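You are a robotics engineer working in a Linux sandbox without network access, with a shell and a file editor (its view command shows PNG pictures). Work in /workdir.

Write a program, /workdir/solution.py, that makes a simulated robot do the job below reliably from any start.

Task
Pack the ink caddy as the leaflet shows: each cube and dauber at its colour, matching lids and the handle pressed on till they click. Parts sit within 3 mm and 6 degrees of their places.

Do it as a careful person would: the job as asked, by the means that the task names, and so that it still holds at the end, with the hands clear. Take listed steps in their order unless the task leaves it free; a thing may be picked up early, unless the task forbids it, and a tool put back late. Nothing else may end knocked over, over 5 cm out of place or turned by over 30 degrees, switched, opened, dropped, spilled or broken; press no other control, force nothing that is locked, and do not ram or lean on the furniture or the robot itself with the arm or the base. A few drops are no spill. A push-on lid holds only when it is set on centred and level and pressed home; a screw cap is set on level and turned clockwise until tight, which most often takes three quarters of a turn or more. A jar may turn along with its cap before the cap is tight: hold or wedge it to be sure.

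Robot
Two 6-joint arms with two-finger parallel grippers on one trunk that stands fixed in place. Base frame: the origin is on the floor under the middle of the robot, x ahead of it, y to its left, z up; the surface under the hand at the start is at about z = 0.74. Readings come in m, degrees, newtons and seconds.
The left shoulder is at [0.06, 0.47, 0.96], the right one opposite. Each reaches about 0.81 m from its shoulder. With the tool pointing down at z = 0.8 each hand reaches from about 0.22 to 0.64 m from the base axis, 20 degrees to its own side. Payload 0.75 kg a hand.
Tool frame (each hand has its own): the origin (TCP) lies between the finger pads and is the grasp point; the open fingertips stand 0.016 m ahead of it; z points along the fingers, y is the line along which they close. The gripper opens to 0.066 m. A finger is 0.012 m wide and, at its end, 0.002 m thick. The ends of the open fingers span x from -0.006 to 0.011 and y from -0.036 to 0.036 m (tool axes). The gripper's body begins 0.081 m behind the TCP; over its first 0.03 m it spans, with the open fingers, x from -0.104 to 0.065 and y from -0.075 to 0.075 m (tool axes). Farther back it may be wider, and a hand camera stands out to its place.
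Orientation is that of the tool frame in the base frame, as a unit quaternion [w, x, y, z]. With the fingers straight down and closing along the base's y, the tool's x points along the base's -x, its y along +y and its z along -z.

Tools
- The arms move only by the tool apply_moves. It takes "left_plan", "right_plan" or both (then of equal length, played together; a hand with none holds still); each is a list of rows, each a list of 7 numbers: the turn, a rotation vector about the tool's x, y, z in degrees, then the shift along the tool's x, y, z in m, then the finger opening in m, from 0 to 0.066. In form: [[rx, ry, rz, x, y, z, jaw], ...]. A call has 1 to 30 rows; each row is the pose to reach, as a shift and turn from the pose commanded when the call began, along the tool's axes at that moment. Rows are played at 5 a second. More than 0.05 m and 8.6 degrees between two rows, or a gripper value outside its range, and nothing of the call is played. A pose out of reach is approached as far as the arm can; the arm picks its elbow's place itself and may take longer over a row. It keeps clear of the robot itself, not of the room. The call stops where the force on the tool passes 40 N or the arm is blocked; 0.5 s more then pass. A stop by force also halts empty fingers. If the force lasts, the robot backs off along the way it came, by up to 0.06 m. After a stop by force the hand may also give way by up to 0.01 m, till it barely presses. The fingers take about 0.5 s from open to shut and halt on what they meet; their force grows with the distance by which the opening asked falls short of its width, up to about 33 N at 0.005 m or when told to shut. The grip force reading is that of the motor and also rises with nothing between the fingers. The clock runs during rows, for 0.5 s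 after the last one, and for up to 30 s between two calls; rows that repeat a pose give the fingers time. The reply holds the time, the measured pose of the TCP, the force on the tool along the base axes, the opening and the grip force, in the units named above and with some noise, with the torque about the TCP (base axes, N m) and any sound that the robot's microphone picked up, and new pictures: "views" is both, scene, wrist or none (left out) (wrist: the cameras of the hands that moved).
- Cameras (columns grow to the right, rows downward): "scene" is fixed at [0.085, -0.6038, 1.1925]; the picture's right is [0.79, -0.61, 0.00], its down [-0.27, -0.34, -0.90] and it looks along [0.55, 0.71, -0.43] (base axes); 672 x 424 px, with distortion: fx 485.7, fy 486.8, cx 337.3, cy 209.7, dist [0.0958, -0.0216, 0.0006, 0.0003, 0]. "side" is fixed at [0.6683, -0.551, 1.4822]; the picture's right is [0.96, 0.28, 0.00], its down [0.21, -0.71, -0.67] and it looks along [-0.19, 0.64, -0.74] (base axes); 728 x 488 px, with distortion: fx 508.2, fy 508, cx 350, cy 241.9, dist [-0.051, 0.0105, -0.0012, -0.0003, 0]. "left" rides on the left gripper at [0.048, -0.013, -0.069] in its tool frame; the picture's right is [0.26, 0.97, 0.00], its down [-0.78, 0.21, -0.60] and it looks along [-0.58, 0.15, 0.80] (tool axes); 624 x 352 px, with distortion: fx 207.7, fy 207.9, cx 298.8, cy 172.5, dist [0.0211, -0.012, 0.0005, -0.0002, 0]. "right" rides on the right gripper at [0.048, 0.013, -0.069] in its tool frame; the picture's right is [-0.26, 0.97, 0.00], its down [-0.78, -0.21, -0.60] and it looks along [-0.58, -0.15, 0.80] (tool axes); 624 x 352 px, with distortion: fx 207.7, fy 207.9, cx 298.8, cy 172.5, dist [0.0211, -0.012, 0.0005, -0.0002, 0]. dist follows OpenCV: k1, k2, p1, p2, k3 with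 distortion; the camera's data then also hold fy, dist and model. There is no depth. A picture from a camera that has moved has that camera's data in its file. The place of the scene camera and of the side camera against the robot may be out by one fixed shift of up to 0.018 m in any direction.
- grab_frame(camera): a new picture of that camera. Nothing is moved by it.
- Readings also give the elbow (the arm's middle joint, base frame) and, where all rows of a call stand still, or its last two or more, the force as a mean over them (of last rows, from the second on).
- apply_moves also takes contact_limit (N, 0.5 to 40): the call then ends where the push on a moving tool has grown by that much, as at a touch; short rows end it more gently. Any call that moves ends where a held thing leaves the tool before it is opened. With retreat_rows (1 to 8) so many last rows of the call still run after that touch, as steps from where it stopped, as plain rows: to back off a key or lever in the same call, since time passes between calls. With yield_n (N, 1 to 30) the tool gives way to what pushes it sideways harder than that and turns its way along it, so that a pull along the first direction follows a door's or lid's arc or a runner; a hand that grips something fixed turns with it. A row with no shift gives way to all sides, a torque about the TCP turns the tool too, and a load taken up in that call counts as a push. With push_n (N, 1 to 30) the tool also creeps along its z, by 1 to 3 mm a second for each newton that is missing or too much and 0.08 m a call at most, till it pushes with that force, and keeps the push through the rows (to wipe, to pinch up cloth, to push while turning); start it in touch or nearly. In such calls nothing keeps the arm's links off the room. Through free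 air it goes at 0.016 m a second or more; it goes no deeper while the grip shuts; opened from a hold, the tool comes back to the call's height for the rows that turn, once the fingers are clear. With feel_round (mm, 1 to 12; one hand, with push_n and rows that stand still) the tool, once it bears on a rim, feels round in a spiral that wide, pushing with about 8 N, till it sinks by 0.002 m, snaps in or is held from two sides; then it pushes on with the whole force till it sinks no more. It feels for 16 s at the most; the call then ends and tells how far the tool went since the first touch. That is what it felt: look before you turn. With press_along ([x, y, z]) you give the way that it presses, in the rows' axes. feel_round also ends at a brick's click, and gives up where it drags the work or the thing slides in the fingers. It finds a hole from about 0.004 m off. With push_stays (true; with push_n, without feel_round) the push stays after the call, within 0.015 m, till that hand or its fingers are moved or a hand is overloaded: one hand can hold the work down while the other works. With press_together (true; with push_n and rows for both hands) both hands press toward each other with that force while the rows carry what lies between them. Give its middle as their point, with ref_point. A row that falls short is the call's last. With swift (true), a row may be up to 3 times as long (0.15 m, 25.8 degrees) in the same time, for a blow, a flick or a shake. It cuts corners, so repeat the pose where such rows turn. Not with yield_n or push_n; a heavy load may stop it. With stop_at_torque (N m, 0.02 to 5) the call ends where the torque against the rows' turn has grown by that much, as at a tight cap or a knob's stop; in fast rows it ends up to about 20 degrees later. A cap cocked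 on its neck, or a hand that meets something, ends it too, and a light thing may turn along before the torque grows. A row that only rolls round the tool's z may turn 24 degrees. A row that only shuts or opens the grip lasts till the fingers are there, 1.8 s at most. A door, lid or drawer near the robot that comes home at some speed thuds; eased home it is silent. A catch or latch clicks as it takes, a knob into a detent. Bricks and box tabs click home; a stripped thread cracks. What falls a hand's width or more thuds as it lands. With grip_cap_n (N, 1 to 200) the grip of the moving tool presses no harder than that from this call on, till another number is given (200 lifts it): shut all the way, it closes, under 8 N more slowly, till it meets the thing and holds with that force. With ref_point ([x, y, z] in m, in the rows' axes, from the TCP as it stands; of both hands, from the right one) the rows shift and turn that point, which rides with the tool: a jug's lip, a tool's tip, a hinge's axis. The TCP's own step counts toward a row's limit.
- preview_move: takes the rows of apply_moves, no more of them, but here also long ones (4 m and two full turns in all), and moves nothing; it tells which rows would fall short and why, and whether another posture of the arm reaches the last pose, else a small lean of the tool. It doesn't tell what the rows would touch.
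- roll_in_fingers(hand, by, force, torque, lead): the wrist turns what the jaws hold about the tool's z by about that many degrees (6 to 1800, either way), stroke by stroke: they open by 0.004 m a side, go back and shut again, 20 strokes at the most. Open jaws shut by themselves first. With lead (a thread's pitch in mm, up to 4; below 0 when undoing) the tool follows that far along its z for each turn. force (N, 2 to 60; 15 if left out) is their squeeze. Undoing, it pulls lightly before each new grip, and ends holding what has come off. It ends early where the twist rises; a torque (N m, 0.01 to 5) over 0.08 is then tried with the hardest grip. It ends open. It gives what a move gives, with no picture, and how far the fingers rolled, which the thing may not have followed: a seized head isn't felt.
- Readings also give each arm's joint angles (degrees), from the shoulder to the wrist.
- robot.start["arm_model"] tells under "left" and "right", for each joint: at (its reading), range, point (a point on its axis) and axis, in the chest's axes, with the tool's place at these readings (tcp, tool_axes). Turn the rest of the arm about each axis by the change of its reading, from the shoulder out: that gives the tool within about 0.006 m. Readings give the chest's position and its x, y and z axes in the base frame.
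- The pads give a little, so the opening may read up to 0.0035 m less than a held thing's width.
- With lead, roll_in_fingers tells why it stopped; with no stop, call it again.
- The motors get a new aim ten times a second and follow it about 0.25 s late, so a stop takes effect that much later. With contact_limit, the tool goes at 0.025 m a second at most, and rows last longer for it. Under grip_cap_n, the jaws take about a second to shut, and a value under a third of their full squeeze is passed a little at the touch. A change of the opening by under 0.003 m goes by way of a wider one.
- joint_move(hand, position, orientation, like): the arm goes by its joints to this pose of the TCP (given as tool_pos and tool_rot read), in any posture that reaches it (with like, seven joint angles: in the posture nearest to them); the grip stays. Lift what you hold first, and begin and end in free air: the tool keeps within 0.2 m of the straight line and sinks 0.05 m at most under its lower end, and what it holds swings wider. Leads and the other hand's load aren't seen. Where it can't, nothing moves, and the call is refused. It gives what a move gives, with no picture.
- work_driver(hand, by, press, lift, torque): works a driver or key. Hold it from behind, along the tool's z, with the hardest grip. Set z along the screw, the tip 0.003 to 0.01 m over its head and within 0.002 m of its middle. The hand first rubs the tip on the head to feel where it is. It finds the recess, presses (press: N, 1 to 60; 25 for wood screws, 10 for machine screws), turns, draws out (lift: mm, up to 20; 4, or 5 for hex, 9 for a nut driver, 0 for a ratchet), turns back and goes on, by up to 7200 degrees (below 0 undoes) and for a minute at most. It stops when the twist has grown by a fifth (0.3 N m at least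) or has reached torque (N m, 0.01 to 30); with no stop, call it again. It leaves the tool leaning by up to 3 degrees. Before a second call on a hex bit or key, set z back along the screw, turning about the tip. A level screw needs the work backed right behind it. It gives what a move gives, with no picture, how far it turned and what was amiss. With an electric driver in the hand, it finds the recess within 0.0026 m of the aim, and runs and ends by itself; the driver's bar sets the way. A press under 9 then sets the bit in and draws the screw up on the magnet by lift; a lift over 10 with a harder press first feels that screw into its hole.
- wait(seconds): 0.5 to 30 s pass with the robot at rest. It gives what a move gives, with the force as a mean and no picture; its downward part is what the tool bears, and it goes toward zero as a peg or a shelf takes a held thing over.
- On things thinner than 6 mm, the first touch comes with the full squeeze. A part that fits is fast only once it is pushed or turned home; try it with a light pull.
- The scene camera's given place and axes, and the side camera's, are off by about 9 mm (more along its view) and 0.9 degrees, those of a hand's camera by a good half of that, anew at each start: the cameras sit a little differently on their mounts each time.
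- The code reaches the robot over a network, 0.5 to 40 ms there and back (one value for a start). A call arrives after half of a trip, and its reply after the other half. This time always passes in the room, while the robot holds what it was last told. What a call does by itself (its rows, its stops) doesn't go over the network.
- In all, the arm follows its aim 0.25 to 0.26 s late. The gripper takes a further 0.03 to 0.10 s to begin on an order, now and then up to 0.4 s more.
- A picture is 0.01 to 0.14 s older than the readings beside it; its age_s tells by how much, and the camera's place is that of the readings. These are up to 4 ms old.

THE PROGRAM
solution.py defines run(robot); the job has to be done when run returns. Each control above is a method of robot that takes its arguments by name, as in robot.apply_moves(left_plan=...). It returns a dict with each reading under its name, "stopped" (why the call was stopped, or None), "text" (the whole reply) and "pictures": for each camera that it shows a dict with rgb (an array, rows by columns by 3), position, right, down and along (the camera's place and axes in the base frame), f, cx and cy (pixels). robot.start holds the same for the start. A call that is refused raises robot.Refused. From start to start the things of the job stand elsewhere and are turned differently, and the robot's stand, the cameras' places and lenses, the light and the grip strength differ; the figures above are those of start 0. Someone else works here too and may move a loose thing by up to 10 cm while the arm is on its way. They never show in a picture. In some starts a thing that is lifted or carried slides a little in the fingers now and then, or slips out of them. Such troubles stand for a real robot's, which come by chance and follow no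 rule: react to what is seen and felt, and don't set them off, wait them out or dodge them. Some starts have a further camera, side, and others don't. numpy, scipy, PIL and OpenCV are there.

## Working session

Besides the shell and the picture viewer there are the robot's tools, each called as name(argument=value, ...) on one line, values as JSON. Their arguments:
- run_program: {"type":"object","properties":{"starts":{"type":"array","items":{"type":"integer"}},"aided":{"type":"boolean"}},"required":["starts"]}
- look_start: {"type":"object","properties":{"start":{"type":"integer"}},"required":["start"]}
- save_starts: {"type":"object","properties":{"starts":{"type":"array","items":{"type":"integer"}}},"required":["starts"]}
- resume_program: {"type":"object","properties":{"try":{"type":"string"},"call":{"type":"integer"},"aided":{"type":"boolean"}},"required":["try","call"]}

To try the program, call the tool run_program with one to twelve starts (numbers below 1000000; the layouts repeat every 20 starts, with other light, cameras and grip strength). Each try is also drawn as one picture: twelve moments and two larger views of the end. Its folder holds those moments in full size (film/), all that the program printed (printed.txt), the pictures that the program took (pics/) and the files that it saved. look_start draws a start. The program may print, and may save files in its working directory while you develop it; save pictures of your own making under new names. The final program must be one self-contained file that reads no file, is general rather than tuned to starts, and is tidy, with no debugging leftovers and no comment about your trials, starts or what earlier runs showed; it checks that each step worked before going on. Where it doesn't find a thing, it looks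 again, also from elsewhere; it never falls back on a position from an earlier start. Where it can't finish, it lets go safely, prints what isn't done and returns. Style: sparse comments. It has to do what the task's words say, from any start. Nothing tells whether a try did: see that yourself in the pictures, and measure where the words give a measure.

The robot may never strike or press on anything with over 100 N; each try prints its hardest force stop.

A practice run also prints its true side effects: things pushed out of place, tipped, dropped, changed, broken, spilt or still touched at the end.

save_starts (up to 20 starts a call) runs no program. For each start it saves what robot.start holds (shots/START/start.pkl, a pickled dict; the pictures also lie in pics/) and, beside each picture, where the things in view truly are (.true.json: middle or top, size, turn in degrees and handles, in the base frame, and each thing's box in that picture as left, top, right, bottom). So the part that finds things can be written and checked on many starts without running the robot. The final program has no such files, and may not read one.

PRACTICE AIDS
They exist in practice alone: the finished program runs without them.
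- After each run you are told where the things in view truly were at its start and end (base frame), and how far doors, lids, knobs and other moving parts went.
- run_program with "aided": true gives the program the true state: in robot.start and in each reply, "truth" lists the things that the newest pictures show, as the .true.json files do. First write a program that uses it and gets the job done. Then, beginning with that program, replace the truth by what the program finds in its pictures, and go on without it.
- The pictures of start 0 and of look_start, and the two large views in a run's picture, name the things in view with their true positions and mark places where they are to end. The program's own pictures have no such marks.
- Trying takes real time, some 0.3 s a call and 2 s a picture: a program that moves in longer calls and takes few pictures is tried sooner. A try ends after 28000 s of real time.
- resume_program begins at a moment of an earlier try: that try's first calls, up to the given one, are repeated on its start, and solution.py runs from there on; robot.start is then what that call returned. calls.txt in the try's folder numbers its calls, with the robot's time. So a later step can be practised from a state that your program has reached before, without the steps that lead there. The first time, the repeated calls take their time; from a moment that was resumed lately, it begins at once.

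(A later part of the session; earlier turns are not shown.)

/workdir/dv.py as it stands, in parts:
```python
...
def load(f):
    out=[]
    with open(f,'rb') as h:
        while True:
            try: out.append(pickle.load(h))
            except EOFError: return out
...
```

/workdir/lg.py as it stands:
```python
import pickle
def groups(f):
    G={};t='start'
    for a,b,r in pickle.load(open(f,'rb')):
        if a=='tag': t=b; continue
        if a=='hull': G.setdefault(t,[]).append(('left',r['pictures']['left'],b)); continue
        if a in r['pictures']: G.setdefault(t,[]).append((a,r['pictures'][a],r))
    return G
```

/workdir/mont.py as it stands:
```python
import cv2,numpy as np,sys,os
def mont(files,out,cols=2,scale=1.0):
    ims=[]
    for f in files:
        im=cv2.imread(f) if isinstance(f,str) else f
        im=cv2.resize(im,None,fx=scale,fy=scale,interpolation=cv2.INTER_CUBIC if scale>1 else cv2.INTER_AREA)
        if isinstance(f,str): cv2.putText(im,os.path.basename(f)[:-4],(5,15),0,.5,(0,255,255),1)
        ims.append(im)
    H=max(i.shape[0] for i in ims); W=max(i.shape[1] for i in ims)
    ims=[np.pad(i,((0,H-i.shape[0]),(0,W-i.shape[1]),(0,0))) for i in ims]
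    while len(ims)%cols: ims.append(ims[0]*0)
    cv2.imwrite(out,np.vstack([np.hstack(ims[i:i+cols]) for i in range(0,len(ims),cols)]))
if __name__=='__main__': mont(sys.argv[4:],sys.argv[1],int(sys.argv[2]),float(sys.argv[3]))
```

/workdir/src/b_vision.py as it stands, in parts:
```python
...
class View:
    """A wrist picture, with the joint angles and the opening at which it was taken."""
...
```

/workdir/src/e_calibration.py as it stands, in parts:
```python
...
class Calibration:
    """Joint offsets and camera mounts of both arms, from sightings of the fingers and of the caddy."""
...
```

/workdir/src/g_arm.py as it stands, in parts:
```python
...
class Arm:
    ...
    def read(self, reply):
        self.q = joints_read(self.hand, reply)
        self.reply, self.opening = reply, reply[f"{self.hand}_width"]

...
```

```bash
cd /workdir && cat src/a_geometry.py src/b_vision.py
```

```text
"""Packs the ink caddy in the leaflet's order: cubes, lids, daubers, handle.

The caddy is drawn into reach of both arms. All poses come from fitting the edges of
simple models to the wrist pictures; the caddy also serves to calibrate the arms.
"""
import itertools

import cv2
import numpy as np
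from scipy.optimize import least_squares, linear_sum_assignment
from scipy.spatial.transform import Rotation

rad, deg, norm = np.radians, np.degrees, np.linalg.norm
MM = 0.001
X, Y, Z = np.eye(3)
TABLE = 0.74


# ---------------------------------------------------------------- geometry

def frame(R=np.eye(3), p=(0, 0, 0)):
    T = np.eye(4)
    T[:3, :3], T[:3, 3] = R, p
    return T


def shift(x=0, y=0, z=0):
    return frame(p=(x, y, z))


def inv(T):
    return frame(T[:3, :3].T, -T[:3, :3].T @ T[:3, 3])


def apply(T, points):
    return np.asarray(points) @ T[:3, :3].T + T[:3, 3]


def moved(T, step):
    return frame(T[:3, :3], T[:3, 3] + step)


def rx(a):
    c, s = np.cos(a), np.sin(a)
    return np.array([[1, 0, 0], [0, c, -s], [0, s, c]])


def ry(a):
    c, s = np.cos(a), np.sin(a)
    return np.array([[c, 0, s], [0, 1, 0], [-s, 0, c]])


def rz(a):
    c, s = np.cos(a), np.sin(a)
    return np.array([[c, -s, 0], [s, c, 0], [0, 0, 1]])


def turn(vector):
    return cv2.Rodrigues(np.asarray(vector, float))[0]


def turn_of(R):
    return Rotation.from_matrix(R).as_rotvec()


def twist(x):
    return frame(turn(x[:3]), x[3:6])


def twist_of(T):
    return np.r_[turn_of(T[:3, :3]), T[:3, 3]]


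def flat(x, y, yaw=0.0, z=TABLE):
    return frame(rz(yaw), (x, y, z))


def yaw_of(T):
    return np.arctan2(T[1, 0], T[0, 0])


def unit(v):
    v = np.asarray(v, float)
    return v / (norm(v, axis=-1, keepdims=True) + 1e-12)


def wrap(angle, period=2 * np.pi):
    return (angle + period / 2) % period - period / 2


def spread(degrees, millimetres):
    """Standard deviations of a twist."""
    return np.r_[rad(np.broadcast_to(degrees, 3)), MM * np.broadcast_to(millimetres, 3)]


def pointing(position, heading=0.0, lean=0.0):
    """Tool pose with the fingers down, leaning by so many degrees toward the heading."""
    return frame(rz(rad(heading)) @ ry(np.pi - rad(lean)), position)


class Box:
    def __init__(self, pose, half):
        self.pose, self.half = pose, np.asarray(half, float)

    def placed(self, T):
        return Box(T @ self.pose, self.half)

    def distance(self, points):
        d = abs((points - self.pose[:3, 3]) @ self.pose[:3, :3]) - self.half
        return norm(np.maximum(d, 0), axis=-1) + np.minimum(d.max(-1), 0)

    def hides(self, points, eye, margin=0.0):
        local = inv(self.pose)
        start = apply(local, points)
        way = apply(local, eye) - start
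        way[abs(way) < 1e-9] = 1e-9
        a, b = (-self.half - margin - start) / way, (self.half + margin - start) / way
        enter, leave = np.minimum(a, b).max(1), np.maximum(a, b).min(1)
        return (enter < leave) & (leave > 0) & (enter < 1)


def block(half_x, half_y, bottom, top, x=0.0, y=0.0):
    """An upright box, given in millimetres."""
    return Box(shift(x * MM, y * MM, (bottom + top) / 2 * MM), np.array([half_x, half_y, (top - bottom) / 2]) * MM)


# ---------------------------------------------------------------- kinematics

SIDE = {"left": 1, "right": -1}
UPPER_ARM, BEND, FOREARM, HAND = np.hypot(0.0596, 0.3), np.arctan2(0.0596, 0.3), 0.3, 0.1997
LOWEST, HIGHEST = rad([-170, -60, 23, -120, 9, -168]), rad([170, 68.5, 150, 120, 120, 168])


def shoulder(hand):
    return np.array([0.06, 0.47 * SIDE[hand], 0.96])


def forward(hand, q):
    s = -SIDE[hand]
    waist = rz(s * q[0])
    forearm = waist @ ry(q[1] + q[2])
    R = forearm @ rz(s * q[3]) @ ry(q[4]) @ rz(s * q[5])
    upper = waist @ ry(q[1] + BEND)[:, 2] * UPPER_ARM
    return frame(R, shoulder(hand) + upper + forearm[:, 2] * FOREARM + R[:, 2] * HAND)


def inverse(hand, T):
    """Joint angles for a tool pose; beyond reach, those of the stretched arm."""
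    s = -SIDE[hand]
    wrist = T[:3, 3] - T[:3, 2] * HAND - shoulder(hand)
    c = np.clip((wrist @ wrist - UPPER_ARM ** 2 - FOREARM ** 2) / (2 * UPPER_ARM * FOREARM), -1, 1)
    bend, waist = np.arccos(c), np.arctan2(wrist[1], wrist[0])
    upper = np.arctan2(np.hypot(*wrist[:2]), wrist[2]) - np.arctan2(FOREARM * np.sin(bend), UPPER_ARM + FOREARM * c)
    M = (rz(waist) @ ry(upper + bend)).T @ T[:3, :3]
    return np.array([s * waist, upper - BEND, bend + BEND, s * np.arctan2(M[1, 2], M[0, 2]),
                     np.arccos(np.clip(M[2, 2], -1, 1)), s * np.arctan2(M[2, 1], -M[2, 0])])


def jacobian(hand, q):
    """Twist of the tool, in its own frame, for each joint."""
    back = inv(forward(hand, q))
    return np.array([twist_of(back @ forward(hand, q + step)) for step in np.eye(6) * 1e-6]).T / 1e-6


def joints_read(hand, reply):
    """Joint angles from both the joints' and the tool's readings."""
    q = rad(reply[f"{hand}_joint angles"])[[0, 1, 3, 4, 5, 6]]
    w, x, y, z = reply[f"{hand}_tool_rot"]
    read = frame(Rotation.from_quat([x, y, z, w]).as_matrix(), reply[f"{hand}_tool_pos"])
    J = jacobian(hand, q) / spread(0.06, 0.1)[:, None]
    miss = twist_of(inv(forward(hand, q)) @ read) / spread(0.06, 0.1)
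    return q + np.linalg.solve(J.T @ J + np.eye(6) / rad(0.045) ** 2, J.T @ miss)


def within_limits(q):
    return bool(((q >= LOWEST) & (q <= HIGHEST)).all())


def nominal_mount(hand):
    s = SIDE[hand]
    along = unit([-0.5756, 0.1522 * s, 0.8034])
    right = unit(np.cross(along, Z)) * np.sign(np.cross(along, Z)[1])
    return frame(np.c_[right, np.cross(along, right), along], (0.048, -0.013 * s, -0.069))


# ---------------------------------------------------------------- pictures and edge fitting

DARK = -np.ones(3) / np.sqrt(3)


def sample(image, pixels):
    grid = np.asarray(pixels, np.float32)
    values = cv2.remap(image, grid.reshape(len(grid), -1, 2), None, cv2.INTER_LINEAR)
    return values.reshape(*grid.shape[:-1], *image.shape[2:])


class View:
    """A wrist picture, with the joint angles and the opening at which it was taken."""

    def __init__(self, picture, hand, q, opening):
        self.hand, self.q, self.opening = hand, q, opening
        self.rgb = cv2.GaussianBlur(np.asarray(picture["rgb"], np.float32), (0, 0), 0.6)
        self.focal = np.array([picture["f"], picture.get("fy", picture["f"])])
        self.middle = np.array([picture["cx"], picture["cy"]])
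        self.lens = np.array(picture.get("dist", np.zeros(5)), float)
        self.free = np.zeros(self.rgb.shape[:2], np.float32)
        self.free[2:-2, 2:-2] = 1
        self.pose = self.tool = None

    def pixels(self, points):
        """Projects points given in the camera's frame."""
        depth = np.maximum(points[..., 2], MM)
        x, y = points[..., 0] / depth, points[..., 1] / depth
        k1, k2, p1, p2, k3 = self.lens
        r = np.minimum(x * x + y * y, 3.6)
        gain = 1 + r * (k1 + r * (k2 + r * k3))
        x, y = x * gain + 2 * p1 * x * y + p2 * (r + 2 * x * x), y * gain + p1 * (r + 2 * y * y) + 2 * p2 * x * y
        return np.stack([x, y], -1) * self.focal + self.middle

    def project(self, points):
        return self.pixels(apply(inv(self.pose), points))

    def on_plane(self, pixels, height):
        pixels = np.asarray(pixels, float)
        rays = np.concatenate([(pixels - self.middle) / self.focal, np.ones_like(pixels[..., :1])], -1)
        for _ in range(5):
            rays[..., :2] -= (self.pixels(rays) - pixels) / self.focal
        rays = rays @ self.pose[:3, :3].T
        return self.pose[:3, 3] + rays * ((height - self.pose[2, 3]) / np.minimum(rays[..., 2:], -0.02))

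    def shows(self, points):
        return sample(self.free, self.project(np.atleast_2d(points))) > 0.99


def edge_rows(points, along, inward, contrast):
    """Edge samples: place, direction, the way to the inner side, and the colour step going in."""
    return np.concatenate(np.broadcast_arrays(*map(np.atleast_2d, (points, along, inward, contrast))), 1).astype(float)


def line_edge(a, b, inward, contrast, count):
    a, b = np.asarray(a, float), np.asarray(b, float)
    return edge_rows(a + (b - a) * ((np.arange(count) + 0.8) / (count + 0.6))[:, None], unit(b - a), inward, contrast)


def circle_edge(centre, radius, contrast, count=16):
    a = np.arange(count) * 2 * np.pi / count
    out = np.c_[np.cos(a), np.sin(a), 0 * a]
    return edge_rows(centre + radius * out, np.cross(Z, out), -out, contrast)


def square_edges(centre, half_x, half_y, contrast, count):
    corners = centre + np.array([[1, 1, 0], [-1, 1, 0], [-1, -1, 0], [1, -1, 0]]) * [half_x, half_y, 0]
    return np.vstack([line_edge(a, b, unit(centre - (a + b) / 2), contrast, count)
                      for a, b in zip(corners, np.roll(corners, -1, 0))])


def match_edges(view, T, edges, reach):
    """Seeks each edge across its line. Gives which are in view, their normals, the place found and its strength."""
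    points = apply(T, edges[:, :3])
    at = view.pixels(points)
    along = view.pixels(points + 1e-4 * edges[:, 3:6] @ T[:3, :3].T) - at
    inward = view.pixels(points + 1e-4 * edges[:, 6:9] @ T[:3, :3].T) - at
    normal = unit(along[:, ::-1] * [-1, 1])
    normal *= np.where((normal * inward).sum(1) < 0, -1, 1)[:, None]
    steps = np.arange(-reach - 1, reach + 1.1, 0.5)
    track = at[:, None] + normal[:, None] * steps[:, None]
    colours = sample(view.rgb, track)
    gain = np.clip(100 / (colours.mean((1, 2)) + 10), 1, 3)
    level = (colours * edges[:, None, 9:]).sum(2) * gain[:, None]
    free = sample(view.free, track) > 0.99
    slope = level[:, 2:] - level[:, :-2]
    before, here, after = slope[:, :-2], slope[:, 1:-1], slope[:, 2:]
    peaks = (here >= before) & (here >= after) & (here > 2.5) & free[:, :-4] & free[:, 4:]
    merit = peaks * np.sqrt(np.maximum(here, 0)) * np.exp(-0.5 * (steps[2:-2] / (0.7 * reach)) ** 2)
    pick = np.arange(len(edges)), merit.argmax(1)
    a, b, c = before[pick], here[pick], after[pick]
    offset = steps[2:-2][pick[1]] + 0.25 * (a - c) / np.minimum(a - 2 * b + c, -1e-6)
    seen = free[:, len(steps) // 2] & (points[:, 2] > 0.015)
    return seen, normal, at + normal * offset[:, None], np.where(peaks[pick] & seen, b, 0)


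class Fit:
    """A fitted pose, with the share and number of the model's visible edge samples that lie on real edges."""

    def __init__(self, pose, share=0.0, count=0.0, information=None):
        self.pose, self.share, self.count, self.information = pose, share, count, information


def fit_pose(views, model, pose, sigma, reaches=(6, 4, 3, 2, 2), others=(), prior=None):
    """Refines a pose on the views. The model gives its edge samples for an eye in its own frame."""
    prior = inv(pose if prior is None else prior)
    fit = Fit(pose)
    for reach in reaches:
        rows, misses, strengths, visible = [], [], [], 0
        for view in views:
            eye = view.pose[:3, 3]
            edges = model(apply(inv(pose), eye))
            for box in others:
                edges = edges[~box.hides(apply(pose, edges[:, :3]), eye, MM)]
            if not len(edges):
                continue
            T = inv(view.pose) @ pose
            seen, normal, found, strength = match_edges(view, T, edges, reach)
            visible += seen.sum()
            use = strength > 0
            points, normal = edges[use, :3], normal[use]
            local = apply(T, points)
            at = view.pixels(local)
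            by_shift = np.stack([((view.pixels(local + 1e-5 * T[:3, k]) - at) * normal).sum(1) for k in range(3)], 1) / 1e-5
            rows.append(np.c_[np.cross(points, by_shift), by_shift])
            misses.append(((found[use] - at) * normal).sum(1))
            strengths.append(np.minimum(strength[use] / 10, 1))
        if sum(map(len, misses)) < 8:
            return Fit(pose)
        J, miss, strength = np.vstack(rows), np.concatenate(misses), np.concatenate(strengths)
        off, step = twist_of(prior @ pose), np.zeros(6)
        for scale in np.array([0.5, 0.3, 0.2, 0.2]) * reach:
            weight = strength / (1 + ((miss - J @ step) / scale) ** 2) ** 2 / (0.4 * reach) ** 2
            information = J.T @ (J * weight[:, None])
            step = np.linalg.solve(information + np.diag(sigma ** -2.0), J.T @ (weight * miss) - off / sigma ** 2)
        pose = pose @ twist(step)
        count = (strength * np.exp(-0.5 * ((miss - J @ step) / 0.7) ** 2)).sum()
        fit = Fit(pose, count / max(visible, 1), count, information)
    return fit
```

```bash
cd /workdir && cat src/c_caddy.py src/d_hand.py src/e_calibration.py src/f_parts.py
```

```text
# ---------------------------------------------------------------- the caddy

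PITCH, DECK, SPINE, POCKET_FLOOR = 56 * MM, 20 * MM, 32 * MM, 14 * MM
SLOTS = [(column, row) for row in (1, -1) for column in (-1, 0, 1)]
CADDY_BOXES = [block(100, 82, 0, 20), block(98, 29, 20, 32)]


def pocket(slot, height=POCKET_FLOOR):
    return np.array([slot[0] * PITCH, slot[1] * 51 * MM, height])


def colour_bar(slot):
    return np.array([slot[0] * PITCH, slot[1] * 74.5 * MM, DECK])


def hole(slot, height=SPINE):
    return np.array([slot[0] * PITCH, slot[1] * 15 * MM, height])


def caddy_marks():
    rows = []
    for slot in SLOTS:
        rows += [square_edges(pocket(slot, DECK), 17.1 * MM, 17.1 * MM, DARK, 5), circle_edge(hole(slot), 11.3 * MM, DARK)]
        for s in (-1, 1):
            middle = colour_bar(slot) + s * 3.5 * MM * Y
            rows += [line_edge(middle - 13 * MM * X, middle + 13 * MM * X, -s * Y, DARK, 4),
                     edge_rows(colour_bar(slot) + s * 14.9 * MM * X, Y, -s * X, DARK)]
    for s in (-1, 1):
        rows += [square_edges(np.array([s * 87 * MM, 0, SPINE]), 5.25 * MM, 7.25 * MM, DARK, 2),
                 line_edge((-0.09, s * 0.08, DECK), (0.09, s * 0.08, DECK), s * Y, DARK, 14)]
        rows += [line_edge((s * 0.098, t * 0.035, DECK), (s * 0.098, t * 0.075, DECK), s * X, DARK, 4) for t in (-1, 1)]
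    return np.vstack(rows)


CADDY_MARKS = caddy_marks()


def caddy_edges(eye):
    behind = CADDY_BOXES[1].hides(CADDY_MARKS[:, :3], eye, 1.5 * MM)
    return CADDY_MARKS[~behind | (CADDY_MARKS[:, 2] > DECK + MM)]


def band_pass(image, valid):
    def blur(sigma):
        return cv2.GaussianBlur(image * valid, (0, 0), sigma) / (cv2.GaussianBlur(valid, (0, 0), sigma) + 1e-3)
    return np.tanh(3 * (blur(0.8) - blur(5))) * valid


def seek_caddy(view):
    """Finds the caddy anywhere in a view by matching its pattern in a picture of the table from above."""
    cell = 3 * MM
    x, y = np.meshgrid(np.arange(0.12, 0.82, cell), np.arange(-0.36, 0.42, cell))
    pixels = view.project(np.stack([x, y, 0 * x + TABLE + 0.024], -1))
    image = band_pass(np.log(sample(view.rgb.min(2), pixels) + 12), (sample(view.free, pixels) > 0.99).astype(np.float32))
    a, b = np.meshgrid(*[np.arange(-46, 47) * cell] * 2)
    guesses = []
    for yaw in rad(np.arange(0, 180, 5)):
        u, v = abs(a * np.cos(yaw) + b * np.sin(yaw)), abs(b * np.cos(yaw) - a * np.sin(yaw))
        across = np.minimum(u, abs(u - PITCH))
        dark = (across < 0.017) & (abs(v - 0.051) < 0.017) | (np.hypot(across, v - 0.015) < 0.011)
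        dark |= (across < 0.015) & (abs(v - 0.0745) < 0.0035)
        pattern = np.where((u > 0.098) | (v > 0.08), -0.6, -1.0 * dark).astype(np.float32)
        score = cv2.filter2D(image, -1, band_pass(pattern, np.ones_like(pattern)), borderType=cv2.BORDER_CONSTANT)
        best = np.unravel_index(score.argmax(), score.shape)
        guesses.append((score[best], flat(x[best], y[best], yaw)))
    guesses.sort(key=lambda guess: -guess[0])
    fits = [fit_pose([view], caddy_edges, pose, spread(4, 15), (8, 6, 5, 4, 3, 2, 2)) for _, pose in guesses[:4]]
    return max(fits, key=lambda fit: fit.count)


# ---------------------------------------------------------------- the gripper

OPEN = 0.066
TIP = np.array([3.5, 0, 16]) * MM
WEDGE = np.array([[-1.5, 0, 16], [8.5, 0, 16], [8.5, 1.8, 16], [-1.5, 1.8, 16], [-27, 7.2, -55], [19, 7, -50],
                  [19.5, 26.5, -39], [-27, 25, -55]]) * MM
KNUCKLE = np.array([[22.5 + 7.6 * np.cos(a), y, -52.3 + 7.6 * np.sin(a)]
                    for a in rad(range(0, 360, 20)) for y in (6.8, 24.5)]) * MM
ROOT = np.array([[x, y, z] for x, z in ((23, -50), (23, -76), (-25, -58), (-10, -76)) for y in (6.8, 24.5)]) * MM


def on_finger(points, side, opening):
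    return (np.asarray(points) + Y * opening / 2) * [1, side, 1]


def finger_edges(opening):
    rows = []
    for side in (1, -1):
        far, near, outer, far_root, near_root = on_finger(np.r_[WEDGE[:3], [[-0.0234, 0.00615, -0.045],
                                                                           [0.01664, 0.0203, -0.025]]], side, opening)
        rows += [line_edge(far, far_root, [1, side, 0], DARK, 24), line_edge(outer, near_root, [-1, -side, 0], DARK, 14),
                 line_edge(far + MM * X, near - MM * X, -Z, DARK, 3)]
    return np.vstack(rows)


def paint(view, points, margin):
    """Takes the outline of points, given in the camera's frame, out of the usable picture."""
    corners = np.clip(points[:, :2] / np.maximum(points[:, 2:], MM) * view.focal + view.middle, -5000, 5000)
    hull = cv2.convexHull(corners.round().astype(np.int32))
    cv2.fillConvexPoly(view.free, hull, 0)
    cv2.polylines(view.free, [hull], True, 0, 2 * margin + 1)


def hide_fingers(view, mount):
    for side in (1, -1):
        for piece, margin in ((WEDGE, 2), (KNUCKLE, 4), (ROOT, 6)):
            paint(view, apply(inv(mount), on_finger(piece, side, view.opening)), margin)


def fit_fingers(view, hand):
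    """The tool's pose in the camera's frame, from the outline of the empty fingers."""
    edges, nominal = finger_edges(view.opening), inv(nominal_mount(hand))
    view.pose = np.eye(4)
    best = Fit(nominal)
    for step in sorted(itertools.product((0, -8 * MM, 8 * MM), repeat=3), key=norm):
        fit = fit_pose([view], lambda eye: edges, nominal @ shift(*step), spread(0.6, 5), (16, 12, 8, 5, 3, 2, 2), prior=nominal)
        best = max(best, fit, key=lambda f: f.share)
        if best.share > 0.88:
            break
    return best


# ---------------------------------------------------------------- calibration

def whitening(fit, floor):
    covariance = np.linalg.inv(fit.information + np.diag(spread(10, 50) ** -2.0)) + np.diag(floor ** 2)
    return np.linalg.cholesky(np.linalg.inv(covariance)).T


class Calibration:
    """Joint offsets and camera mounts of both arms, from sightings of the fingers and of the caddy."""

    def __init__(self):
        self.offsets = {hand: np.zeros(6) for hand in SIDE}
        self.mounts = {hand: nominal_mount(hand) for hand in SIDE}
        self.fingers, self.sightings, self.places = {}, [], []

    def tool(self, hand, q):
        return forward(hand, q + self.offsets[hand])

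    def place(self, view):
        view.tool = self.tool(view.hand, view.q)
        view.pose = view.tool @ self.mounts[view.hand]

    def add_fingers(self, hand, fit):
        self.fingers[hand] = fit.pose, whitening(fit, spread(0.15, 0.2))
        self.mounts[hand] = inv(fit.pose)

    def add_place(self, pose):
        """Begins a series of sightings of the caddy at a new place."""
        self.places.append(np.array([pose[0, 3], pose[1, 3], yaw_of(pose)]))

    def add_sighting(self, view, fit):
        self.sightings.append((view.hand, view.q, inv(view.pose) @ fit.pose, whitening(fit, spread(0.12, 0.4)), len(self.places) - 1))
        return self.solve()

    def solve(self):
        """Fits all sightings and gives the caddy's latest pose."""
        def take(x):
            for hand, (offsets, change) in zip(SIDE, x[:24].reshape(2, 2, 6)):
                self.offsets[hand] = offsets
                self.mounts[hand] = twist(change) @ inv(self.fingers[hand][0])
            self.places = list(x[24:].reshape(-1, 3))

        def errors(x):
            take(x)
            rows = [weight @ twist_of(inv(self.tool(hand, q) @ self.mounts[hand] @ seen) @ flat(*self.places[place]))
                    for hand, q, seen, weight, place in self.sightings]
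            for hand, (offsets, change) in zip(SIDE, x[:24].reshape(2, 2, 6)):
                rows += [offsets / rad([1.5, 0.8, 0.8, 3, 2, 3]), self.fingers[hand][1] @ change]
            return np.concatenate(rows)

        start = np.concatenate([np.r_[self.offsets[hand], np.zeros(6)] for hand in SIDE] + self.places)
        take(least_squares(errors, start, loss="soft_l1", f_scale=2, x_scale=0.01, ftol=1e-4).x)
        return flat(*self.places[-1])


# ---------------------------------------------------------------- the parts

def chroma(rgb):
    rgb = np.asarray(rgb, float)
    return rgb - rgb.mean(-1, keepdims=True)


PALETTE = {"red": (190, 45, 55), "orange": (220, 120, 45), "yellow": (220, 190, 45),
           "green": (70, 145, 65), "blue": (55, 120, 200), "purple": (120, 65, 170)}
TINT = {colour: unit(chroma(rgb)) for colour, rgb in PALETTE.items()}
WOOD, WALNUT = unit(chroma((200, 160, 115))), unit((-0.2, -0.7, -0.7))
FACES = np.array([X, Y, -X, -Y])


def stack_edges(eye, levels, contrast, corner=0.0):
    """Outline of a convex stack of squares, each given by its half width and height in millimetres."""
    half, z = np.array(levels).T * MM
    sides = [(FACES @ eye - half[i]) * (z[i + 1] - z[i]) + (eye[2] - z[i]) * (half[i] - half[i + 1]) > 0
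             for i in range(len(z) - 1)]
    front = np.array([np.full(4, eye[2] < z[0]), *sides, np.full(4, eye[2] > z[-1])])
    rows = []
    for k, i in itertools.product(range(4), range(len(z))):
        out, along = FACES[k], FACES[(k + 1) % 4]
        if front[i, k] != front[i + 1, k]:
            middle, end = out * half[i] + z[i] * Z, along * (half[i] - corner)
            rows.append(line_edge(middle - end, middle + end, unit(z.mean() * Z - middle), contrast, 7))
        if i and front[i, k] != front[i, (k + 1) % 4]:
            a, b = [(out + along) * (half[j] - corner) + z[j] * Z for j in (i - 1, i)]
            aside = unit(np.cross(Z, eye - a))
            aside *= np.sign(aside @ a)
            rows.append(line_edge(a + aside * corner, b + aside * corner, -aside, contrast, int(1 + (b - a)[2] / 0.0045)))
    return np.vstack(rows)


def box_edges(eye, box, contrast, counts):
    """Outline of an upright box, with so many samples on its edges along x, y and z."""
    centre, half, axes = box.pose[:3, 3], box.half, np.eye(3)
    rows = [np.zeros((0, 12))]
    for k, s, t in itertools.product(range(3), (1, -1), (1, -1)):
        i, j = (k + 1) % 3, (k + 2) % 3
        if counts[k] and (s * (eye - centre)[i] > half[i]) != (t * (eye - centre)[j] > half[j]):
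            out, end = s * half[i] * axes[i] + t * half[j] * axes[j], half[k] * axes[k]
            rows.append(line_edge(centre + out - end, centre + out + end, -unit(out), contrast, counts[k]))
    return np.vstack(rows)


def rod_edges(eye, radius, heights, contrast):
    toward, swing = np.arctan2(eye[1], eye[0]), np.arccos(min(radius / np.hypot(*eye[:2]), 1))
    outs = [np.array([np.cos(a), np.sin(a), 0]) for a in (toward - swing, toward + swing)]
    return np.vstack([edge_rows(out * radius + np.outer(heights, Z), Z, -out, contrast) for out in outs])


def arc_edges(eye, radius, height, inward, contrast, angles=(-50, -25, 0, 25, 50)):
    a = np.arctan2(eye[1], eye[0]) + rad(angles)
    out = np.c_[np.cos(a), np.sin(a), 0 * a]
    return edge_rows(out * radius + height * Z, np.cross(Z, out), inward, contrast)


def dome_edges(eye, radius, bottom, top, contrast):
    size = np.array([radius, radius, top - bottom])
    sight = (eye - bottom * Z) / size
    way, distance = unit(sight), norm(sight)
    across, a = unit(np.cross(way, Z)), rad(np.arange(0, 181, 18))[:, None]
    ball = way / distance + np.sqrt(max(1 - distance ** -2, 0)) * (np.cos(a) * across + np.sin(a) * np.cross(across, way))
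    points, normals = ball * size + bottom * Z, unit(ball / size)
    return edge_rows(points, unit(np.cross(normals, eye - points)), -normals, contrast)


class Part:
    """A thing to pack. Its frame has z up from the middle of its foot."""

    def __init__(self, colour=None):
        self.colour, self.pose = colour, None
        self.tint = TINT.get(colour)

    def __str__(self):
        return " ".join(filter(None, (self.colour, type(self).__name__.lower())))


class Cube(Part):
    width, height = 33 * MM, 20 * MM
    boxes = [block(16.5, 16.5, 0, 13.2), block(14, 14, 13.2, 20)]

    def edges(self, eye):
        body = stack_edges(eye, [(16.4, 0), (16.5, 13.2)], DARK)
        pad = stack_edges(eye, [(14.05, 13.2), (14.05, 16.4), (12.1, 19.7)], self.tint)
        return np.vstack([body[~block(14, 14, 13.2, 17).hides(body[:, :3], eye, 1.5 * MM)],
                          pad[~block(16, 16, 0, 12.5).hides(pad[:, :3], eye)]])


class Lid(Part):
    width, height = 33 * MM, 10.6 * MM
    boxes = [block(16.5, 16.5, 0, 10.6)]

    def edges(self, eye):
        outline = stack_edges(eye, [(16.4, 0), (16.4, 10.6)], self.tint, 2.3 * MM)
        if eye[2] < self.height + 0.15 * norm(eye):
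            return outline
        return np.vstack([outline, circle_edge(self.height * Z, 10 * MM, unit(-self.tint - 0.7 * DARK))])


class Dauber(Part):
    width, height = 16 * MM, 48 * MM
    boxes = [block(7.5, 7.5, 0, 48)]

    def edges(self, eye):
        paint = unit(self.tint - 0.6 * WOOD)
        rows = [rod_edges(eye, 8 * MM, np.arange(3, 28, 3.5) * MM, WOOD), rod_edges(eye, 8 * MM, np.array([31, 34]) * MM, self.tint),
                dome_edges(eye, 7.7 * MM, 41 * MM, 48 * MM, self.tint), arc_edges(eye, 8 * MM, 29 * MM, Z, paint),
                arc_edges(eye, 8 * MM * np.sign(eye[2]), 0, Z, WOOD)]
        return np.vstack(rows)


class Handle(Part):
    width, height = 14 * MM, 90 * MM
    boxes = [block(91.5, 6.6, 72.6, 89.8), block(4.7, 6.8, 0, 72.6, 87), block(4.7, 6.8, 0, 72.6, -87)]

    def edges(self, eye):
        rows = []
        for box, counts in zip(self.boxes, [(30, 3, 3), (0, 0, 14), (0, 0, 14)]):
            edges = box_edges(eye, box, WALNUT, counts)
            for other in self.boxes:
                if other is not box:
                    edges = edges[~other.hides(edges[:, :3], eye, 1.5 * MM)]
            rows.append(edges)
        return np.vstack(rows)
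```

```bash
cd /workdir && cat src/g_arm.py exp_common.py exp10.py rec.py mk.sh dv.py
```

```text
# ---------------------------------------------------------------- arm control

STIFFNESS = np.array([155, 265, 260, 70, 40, 10])


def lead(q, sense):
    """How far past these angles the joints are told to go, against weight and friction, when moving in this sense."""
    lower = np.sin(q[1] + q[2])
    weight = -np.array([0, 1.17 * np.sin(q[1] + BEND) + 0.78 * lower, 0.41 * lower, 0, 0, 0])
    return rad(weight + sense * np.array([0.14, 0.38 - 0.56 * weight[1], 0.42, 0.18, 0.2, 0.15]))


def eased(count):
    s = np.arange(1, count + 1) / count
    return s * s * (3 - 2 * s)


def between(A, B, share):
    return frame(A[:3, :3] @ turn(share * turn_of(A[:3, :3].T @ B[:3, :3])), A[:3, 3] + share * (B - A)[:3, 3])


class Arm:
    """One arm, driven in calibrated coordinates. Its soft joints are told to go past their aims."""

    def __init__(self, robot, hand, calibration):
        self.robot, self.hand, self.calibration = robot, hand, calibration
        self.jaw, self.load = OPEN, None
        self.read(robot.start)
        self.aim, self.sense, self.bias, self.force = self.q, np.zeros(6), np.zeros(6), np.zeros(3)
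        self.command = self.q + lead(self.q, 0)

    def read(self, reply):
        self.q = joints_read(self.hand, reply)
        self.reply, self.opening = reply, reply[f"{self.hand}_width"]

    def synchronise(self):
        """Makes the commanded pose known, which all rows refer to."""
        command = self.q + lead(self.q, 0)
        T = forward(self.hand, command)
        x, y, z, w = Rotation.from_matrix(T[:3, :3]).as_quat()
        self.read(self.robot.joint_move(hand=self.hand, position=T[:3, 3].tolist(), orientation=[w, x, y, z],
                                        like=list(self.reply[f"{self.hand}_joint angles"])))
        self.command, self.aim, self.sense, self.bias = command, self.q, np.zeros(6), np.zeros(6)

    @property
    def pose(self):
        return self.calibration.tool(self.hand, self.q)

    @property
    def target(self):
        return self.calibration.tool(self.hand, self.aim)

    def joints_for(self, T):
        q = inverse(self.hand, T) - self.calibration.offsets[self.hand]
        q[5] = wrap(q[5])
        return q

    def reaches(self, T):
        return within_limits(self.joints_for(T))

    def send(self, commands):
        back = inv(forward(self.hand, self.command))
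        steps = [twist_of(back @ forward(self.hand, command)) for command in commands]
        rows = np.array([[*deg(step[:3]), *step[3:], self.jaw] for step in steps]).tolist()
        self.read(self.robot.apply_moves(**{f"{self.hand}_plan": rows}, views="none"))
        self.command = commands[-1]
        return self.reply["stopped"]

    def give(self, q, force):
        """The joints' deflection when the fingertips push with this force."""
        T, J = forward(self.hand, q), jacobian(self.hand, q)
        push = T[:3, :3].T @ force
        return J.T @ np.r_[np.cross(TIP, push), push] / STIFFNESS

    def play(self, path, forces=None):
        """Follows a path of joint angles, in free air or pushing with these forces; gives the reason if it was stopped."""
        commands, last = [], self.aim
        for k, q in enumerate(path):
            going = abs(q - last) > rad(0.05)
            self.sense, last = np.where(going, np.sign(q - last), self.sense), np.where(going, q, last)
            commands.append(q + lead(q, self.sense) + self.bias + (0 if forces is None else self.give(q, forces[k])))
        commands.append(commands[-1])
        for k in range(0, len(commands), 30):
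            stopped = self.send(commands[k:k + 30])
            if stopped:
                self.command, self.aim, self.force = self.q, self.q, np.zeros(3)
                return stopped
        self.aim, self.force = path[-1], np.zeros(3) if forces is None else forces[-1]
        if forces is None:
            self.bias, self.aim = self.bias + 0.6 * (self.aim - self.q), self.q
        return None

    def slide(self, T, step=0.02):
        """Moves the tool along a straight line, by at most this much a row."""
        start = self.target
        change = twist_of(inv(start) @ T)
        count = int(1.5 * max(norm(change[3:]) / step, norm(change[:3]) / rad(5))) + 1
        return self.play([self.joints_for(between(start, T, s)) for s in eased(count)])

    def work(self, stages, step=2 * MM):
        """Moves the tool slowly, in touch with something, through stages that each give a pose and a force."""
        path, forces = [], []
        for (A, a), (B, b) in zip([(self.target, self.force), *stages], stages):
            change = twist_of(inv(A) @ B)
            count = int(max(norm(change[3:]) / step, norm(change[:3]) / rad(1.5), norm(b - a) / 5)) + 1
            shares = np.minimum(np.arange(1, count + 2) / count, 1)
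            path += [self.joints_for(between(A, B, s)) for s in shares]
            forces += [a + s * (b - a) for s in shares]
        return self.play(path, forces)

    def swing(self, q):
        """Moves the joints evenly to these angles."""
        poses = [forward(self.hand, self.aim + s * (q - self.aim)) for s in np.linspace(0, 1, 9)]
        steps = np.array([twist_of(inv(a) @ b) for a, b in zip(poses, poses[1:])])
        count = int(12 * max(norm(steps[:, 3:], axis=1).max() / 0.032, norm(steps[:, :3], axis=1).max() / rad(7))) + 2
        return self.play([self.aim + s * (q - self.aim) for s in eased(count)])

    def grip(self, opening):
        self.jaw = opening
        self.send([self.command] * 2)

    def look(self):
        picture = self.robot.grab_frame(camera=self.hand)["pictures"][self.hand]
        view = View(picture, self.hand, self.q, self.opening)
        self.calibration.place(view)
        hide_fingers(view, self.calibration.mounts[self.hand])
        return view


TRUTH = {}


def truth(name):
    t = TRUTH[name]
    return flat(t["centre"][0] + .005, t["centre"][1], rad(t["yaw"]), t["foot_top_z"][0])


def restore(robot, name):
    cal = Calibration()
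    d, la, ra, caddy, tr = pickle.load(open(name, "rb"))
    cal.__dict__.update(d)
    TRUTH.update({t["name"]: t for t in tr})
    L, R = Arm(robot, "left", cal), Arm(robot, "right", cal)
    L.synchronise(); R.synchronise()
    return cal, L, R, caddy


def save(name, cal, L, R, caddy):
    pickle.dump((cal.__dict__, 0, 0, caddy, list(TRUTH.values())), open(name, "wb"))


def locate(view, part, guess, sigma, grid=(-6, 0, 6), others=()):
    fits = [fit_pose([view], part.edges, moved(guess, np.array([a, b, 0]) * MM), sigma, others=others) for a in grid for b in grid]
    return max(fits, key=lambda f: f.count)


def go(arm, T):
    arm.swing(arm.joints_for(T))
    print(arm.hand, 'go', arm.reply["t"], T[:3, 3], 'miss', (arm.pose - T)[:3, 3] * 1e3, arm.reaches(T))


def line(arm, T, **k):
    s = arm.slide(T, **k)
    print(arm.hand, 'line', arm.reply["t"], T[:3, 3], 'miss', (arm.pose - T)[:3, 3] * 1e3, arm.reply[arm.hand + '_contact_force'], arm.reaches(T), s, extra(arm.reply))


def settle(arm, T, n=3):
    for i in range(n):
        miss = (T - arm.pose)[:3, 3]
        if norm(miss[:2]) < .0005: break
        line(arm, T)


def nearest_turn(pose, yaw, period=np.pi / 2):
    return pose @ frame(rz(round((yaw - yaw_of(pose)) / period) * period))


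def dump(view, items, name, scale=2):
    im = cv2.resize(np.clip(view.rgb, 0, 255).astype(np.uint8)[:, :, ::-1], None, fx=scale, fy=scale, interpolation=cv2.INTER_CUBIC)
    for model, T in items:
        e = model(apply(inv(T), view.pose[:3, 3]))
        seen, n, found, st = match_edges(view, inv(view.pose) @ T, e, 2)
        for p, s, f, k in zip(view.project(apply(T, e[:, :3])), seen, found, st):
            c = (255, 0, 255) if not s else (0, 255, 0) if k > 0 and norm(f - p) < .8 else (0, 0, 255)
            if abs(p).max() < 2000: cv2.circle(im, tuple((((p + .5) * scale - .5) * 16).astype(int)), 20, c, -1, cv2.LINE_AA, 4)
    cv2.imwrite(name + ".png", im)
    pickle.dump((view.__dict__, [T for _, T in items]), open(name + ".pkl", "wb"))


def pick(arm, part, pose, height, lean=0, heading=0, open_by=.012, name='p'):
    pose = nearest_turn(pose, rad(heading))
    def grasp(pose):
        return pointing(apply(pose, height * Z), deg(yaw_of(pose)), lean) @ shift(*-TIP)
    arm.jaw = OPEN
    go(arm, moved(grasp(pose), np.array([.02, 0, .05])))
    v = arm.look(); f = locate(v, part, pose, spread([1, 1, 8], [8, 8, 2])); pose = f.pose
    print(part, show(pose), f.share, f.count); dump(v, [(part.edges, pose)], name + '1')
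    arm.jaw = part.width + open_by
    line(arm, moved(grasp(pose), np.array([0, 0, .02])))
    v = arm.look(); f = locate(v, part, pose, spread([1, 1, 4], [4, 4, 2]), (-3, 0, 3)); pose = f.pose
    print(part, show(pose), f.share, f.count); dump(v, [(part.edges, pose)], name + '2')
    line(arm, grasp(pose))
    arm.grip(0)
    held = inv(arm.pose) @ pose
    print('width', arm.opening, arm.reply[arm.hand + '_finger_force'], 'held', show(held))
    line(arm, moved(arm.pose, .06 * Z))
    return held


def hover(arm, part, held, caddy, place, up, name):
    v = arm.look()
    f = locate(v, part, v.tool @ held, spread(3, 3), (-2, 0, 2)); held = inv(v.tool) @ f.pose
    c = fit_pose([v], caddy_edges, caddy, spread(1.5, 4), (8, 6, 4, 3, 2, 2), others=[b.placed(f.pose) for b in part.boxes])
    print('held', show(held), f.share, f.count, 'caddy', show(c.pose), c.share, c.count)
    print('   in place', show(inv(c.pose @ place) @ f.pose))
    dump(v, [(part.edges, f.pose), (caddy_edges, c.pose)], name)
    return held, c.pose


def seen_truth(arm, name):
    r = arm.robot.grab_frame(camera="scene")
    t = [t for t in r["truth"] if t["name"] == name]
    c = [t for t in r["truth"] if "caddy" in t["name"]]
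    return [(t["centre"], t["yaw"], t["tilt"], t["foot_top_z"]) for t in t + c]


def centred(held, height):
    """The grip centres the part and turns it square to the pads."""
    y = np.sign(held[1, 1]) * Y
    z = unit(held[:3, 2] * [1, 0, 1])
    return frame(np.c_[np.cross(y, z), y, z], held[:3, 3] * [1, 0, 1])


def sight(arm, cal, guess, new=False):
    v = arm.look()
    f = Fit(None) if guess is None else fit_pose([v], caddy_edges, guess, spread(3, 10), (10, 8, 6, 4, 3, 2, 2))
    if f.share < .7:
        f = seek_caddy(v)
        if guess is not None and abs(wrap(yaw_of(f.pose) - yaw_of(guess))) > 1.5:
            f = fit_pose([v], caddy_edges, f.pose @ frame(rz(np.pi)), spread(4, 15), (2, 2))
    print('caddy', round(f.share, 2), round(f.count))
    if f.share < .55: return guess, v
    if new: cal.add_place(f.pose)
    return cal.add_sighting(v, f), v


def run(robot):
    robot = Recorder(robot)
    cal = Calibration()
    L, R = Arm(robot, "left", cal), Arm(robot, "right", cal)
    for a in (L, R):
        cal.add_fingers(a.hand, fit_fingers(View(robot.start["pictures"][a.hand], a.hand, a.q, a.opening), a.hand))
        a.synchronise()
    views, caddy = [], None
    def go(a, T): a.swing(a.joints_for(T))
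    go(L, pointing((.33, .4, .98)))
    for a in (R, L):
        s = SIDE[a.hand]
        go(a, pointing((.44, .02 + .06 * s, .93), -30 * s, 5)); caddy, v = sight(a, cal, caddy, caddy is None); views.append(v)
        go(a, pointing(caddy[:3, 3] + (-.03, .05 * s, .13), -55 * s, 15)); caddy, v = sight(a, cal, caddy); views.append(v)
        for p, h, l in ([((.57, -.24, .94), 15, 0), ((.44, -.24, .93), 15, 0), ((.3, -.24, .93), 15, 0)] if s < 0 else
                        [((.6, .3, .92), -15, 5), ((.58, .44, .92), -15, 5), ((.46, .33, .93), -15, 0), ((.32, .33, .93), -15, 0)]):
            go(a, pointing(p, h, l)); views.append(a.look())
        go(a, pointing((.33, .4 * s, .98)))
    for v in views: cal.place(v)
    pickle.dump((cal.__dict__, caddy, [v.__dict__ for v in views]), open('survey.pkl', 'wb'))
# ---------------------------------------------------------------- development only
import pickle, time
np.set_printoptions(precision=2, suppress=True, linewidth=170)


class Recorder:
    def __init__(self, robot):
        self.robot, self.start, self.Refused, self.calls = robot, robot.start, robot.Refused, 0
        self.file = open("calls.pkl", "wb")
        pickle.dump(("start", {}, robot.start), self.file)

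    def __getattr__(self, name):
        if name.startswith("__"):

        def call(**options):
            self.calls += 1
            try:
                reply = getattr(self.robot, name)(**options)
            except self.Refused as refusal:
                pickle.dump((name, options, str(refusal)), self.file)
                raise
            pickle.dump((name, options, reply), self.file)
            self.file.flush()
            return reply
        return call


def show(T):
    return f"{T[:3, 3] * 1e3} {deg(turn_of(T[:3, :3]))}"


def extra(reply):
    return [line for line in reply["text"].split("\n") if not line.startswith(("left", "right", "chest", "t:"))]


#!/bin/bash
cd /workdir; cat src/[a-g]_*.py rec.py "$@" > solution.py
import glob,pickle,time,sys,json
exec(''.join(open(f).read() for f in sorted(glob.glob('/workdir/src/*.py'))))
from mont import mont
from lg import groups
np.set_printoptions(precision=2,suppress=True,linewidth=170)
def toolpose(r,h):
    w,x,y,z=r[h+'_tool_rot']; return frame(Rotation.from_quat([x,y,z,w]).as_matrix(),r[h+'_tool_pos'])
def mkview(h,pic,r):
    T=toolpose(r,h); v=View(pic,h,inverse(h,T),r[h+'_width']); v.tool=T; v.pose=T@nominal_mount(h); v.hand=h; return v
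def darkmask(v):
    d=(v.rgb.max(2)<62).astype(np.uint8); d=cv2.morphologyEx(d,cv2.MORPH_OPEN,np.ones((5,5)))
    n,l=cv2.connectedComponents(d); m=np.isin(l,[k for k in np.unique(l[-3:]) if k]); v.free*=1-cv2.dilate(m.astype(np.uint8),np.ones((7,7)))
def draw(v,items,scale=2,crop=None,gamma=1):
    im=cv2.resize((255*(np.clip(v.rgb,0,255)/255)**gamma).astype(np.uint8)[:,:,::-1],None,fx=scale,fy=scale,interpolation=cv2.INTER_CUBIC)
    for model,T in items:
        e=model(apply(inv(T),v.pose[:3,3]))
        if not len(e): continue
        seen,n,found,st=match_edges(v,inv(v.pose)@T,e,2); at=v.project(apply(T,e[:,:3]))
        for p,s,f,k in zip(at,seen,found,st):
            c=(255,0,255) if not s else (0,255,0) if k>0 and norm(f-p)<.8 else (0,0,255)
            if abs(p).max()<2000: cv2.circle(im,tuple((((p+.5)*scale-.5)*16).astype(int)),16,c,-1,cv2.LINE_AA,4)
    if crop is not None: im=im[max(0,int(crop[0]*scale)):int(crop[1]*scale),max(0,int(crop[2]*scale)):int(crop[3]*scale)]
    return im.copy()
def calibrate(fingers,groups_,verbose=True):
    C=Calibration()
    for g in fingers: C.add_fingers(g[0],fit_fingers(mkview(*g),g[0]))
    for grp in groups_:
      cad=None
      for g in grp:
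        v=mkview(*g); C.place(v); hide_fingers(v,C.mounts[v.hand]); t=time.time()
        f=Fit(None) if cad is None else fit_pose([v],caddy_edges,cad,spread(3,10),(10,8,6,4,3,2,2))
        if f.share<.7:
            f=seek_caddy(v)
            if cad is not None and abs(wrap(yaw_of(f.pose)-yaw_of(cad)))>1.5: f=fit_pose([v],caddy_edges,f.pose@frame(rz(np.pi)),spread(4,15),(2,2))
        if f.share<.7 or f.count<50: print('skip',f.share); continue
        if cad is None: C.add_place(f.pose)
        else:
            if verbose: print(v.hand,'pred err',twist_of(inv(cad)@f.pose)*[57,57,57,1e3,1e3,1e3],round(f.share,2),round(f.count),end=' ')
        cad=C.add_sighting(v,f)
        if verbose: print(cad[:2,3]*1e3,deg(C.offsets[v.hand]),round(time.time()-t,2))
    return C,cad
def loadview(f):
    d,Ts=pickle.load(open(f,'rb')); v=View.__new__(View); v.__dict__.update(d); return v,Ts
def load(f):
    out=[]
    with open(f,'rb') as h:
        while True:
            try: out.append(pickle.load(h))
            except EOFError: return out
def show(T): return f"{T[:3,3]*1e3} {deg(turn_of(T[:3,:3]))}"
def around(v,p,r=45):
    x,y=v.project(np.array([p]))[0]; return (y-r,y+r,x-r,x+r)
```

```bash
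cd /workdir && cat > sv.py <<'EOF'
exec(open('/workdir/dv.py').read())
def survey(s):
    import glob
    d=sorted(glob.glob(f'/workdir/runs/0[12][09]_start{s}'))[-1]
    c,caddy,vs=pickle.load(open(d+'/survey.pkl','rb'))
    cal=Calibration(); cal.__dict__.update(c)
    views=[]
    for x in vs:
        v=View.__new__(View); v.__dict__.update(x); views.append(v)
    calls=load(d+'/calls.pkl')
    tr={}
    for n,o,r in calls:
        if isinstance(r,dict):
            for t in r.get('truth',[]) or []: tr[t['name']]=t
    return cal,caddy,views,tr,calls
def raw(v): return np.clip(v.rgb,0,255).astype(np.uint8)[:,:,::-1].copy()
def tile(ims,cols):
    h=max(i.shape[0] for i in ims); w=max(i.shape[1] for i in ims)
    rows=(len(ims)+cols-1)//cols
    out=np.zeros((rows*h,cols*w,3),np.uint8)
    for k,i in enumerate(ims): out[k//cols*h:k//cols*h+i.shape[0],k%cols*w:k%cols*w+i.shape[1]]=i
    return out
EOF
cat > u1.py <<'EOF'
exec(open('sv.py').read())
cal,caddy,views,tr,calls=survey(int(sys.argv[1]))
print(len(tr), list(tr))
cv2.imwrite('v/a.png',tile([raw(v) for v in views],3))
EOF
python u1.py 20; cat runs/019_start20/printed.txt | head -60; ./mk.sh exp_common.py exp10.py
```

```text
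17 ['weighted ink caddy', 'red ink cube', 'red dauber', 'orange ink cube', 'orange dauber', 'yellow ink cube', 'yellow dauber', 'green ink cube', 'green dauber', 'blue ink cube', 'blue dauber', 'purple ink cube', 'purple dauber', 'red lid', 'orange lid', 'yellow lid', 'green lid']
caddy 0.85 236
caddy 0.94 266
caddy 0.85 255
caddy 0.89 250
```

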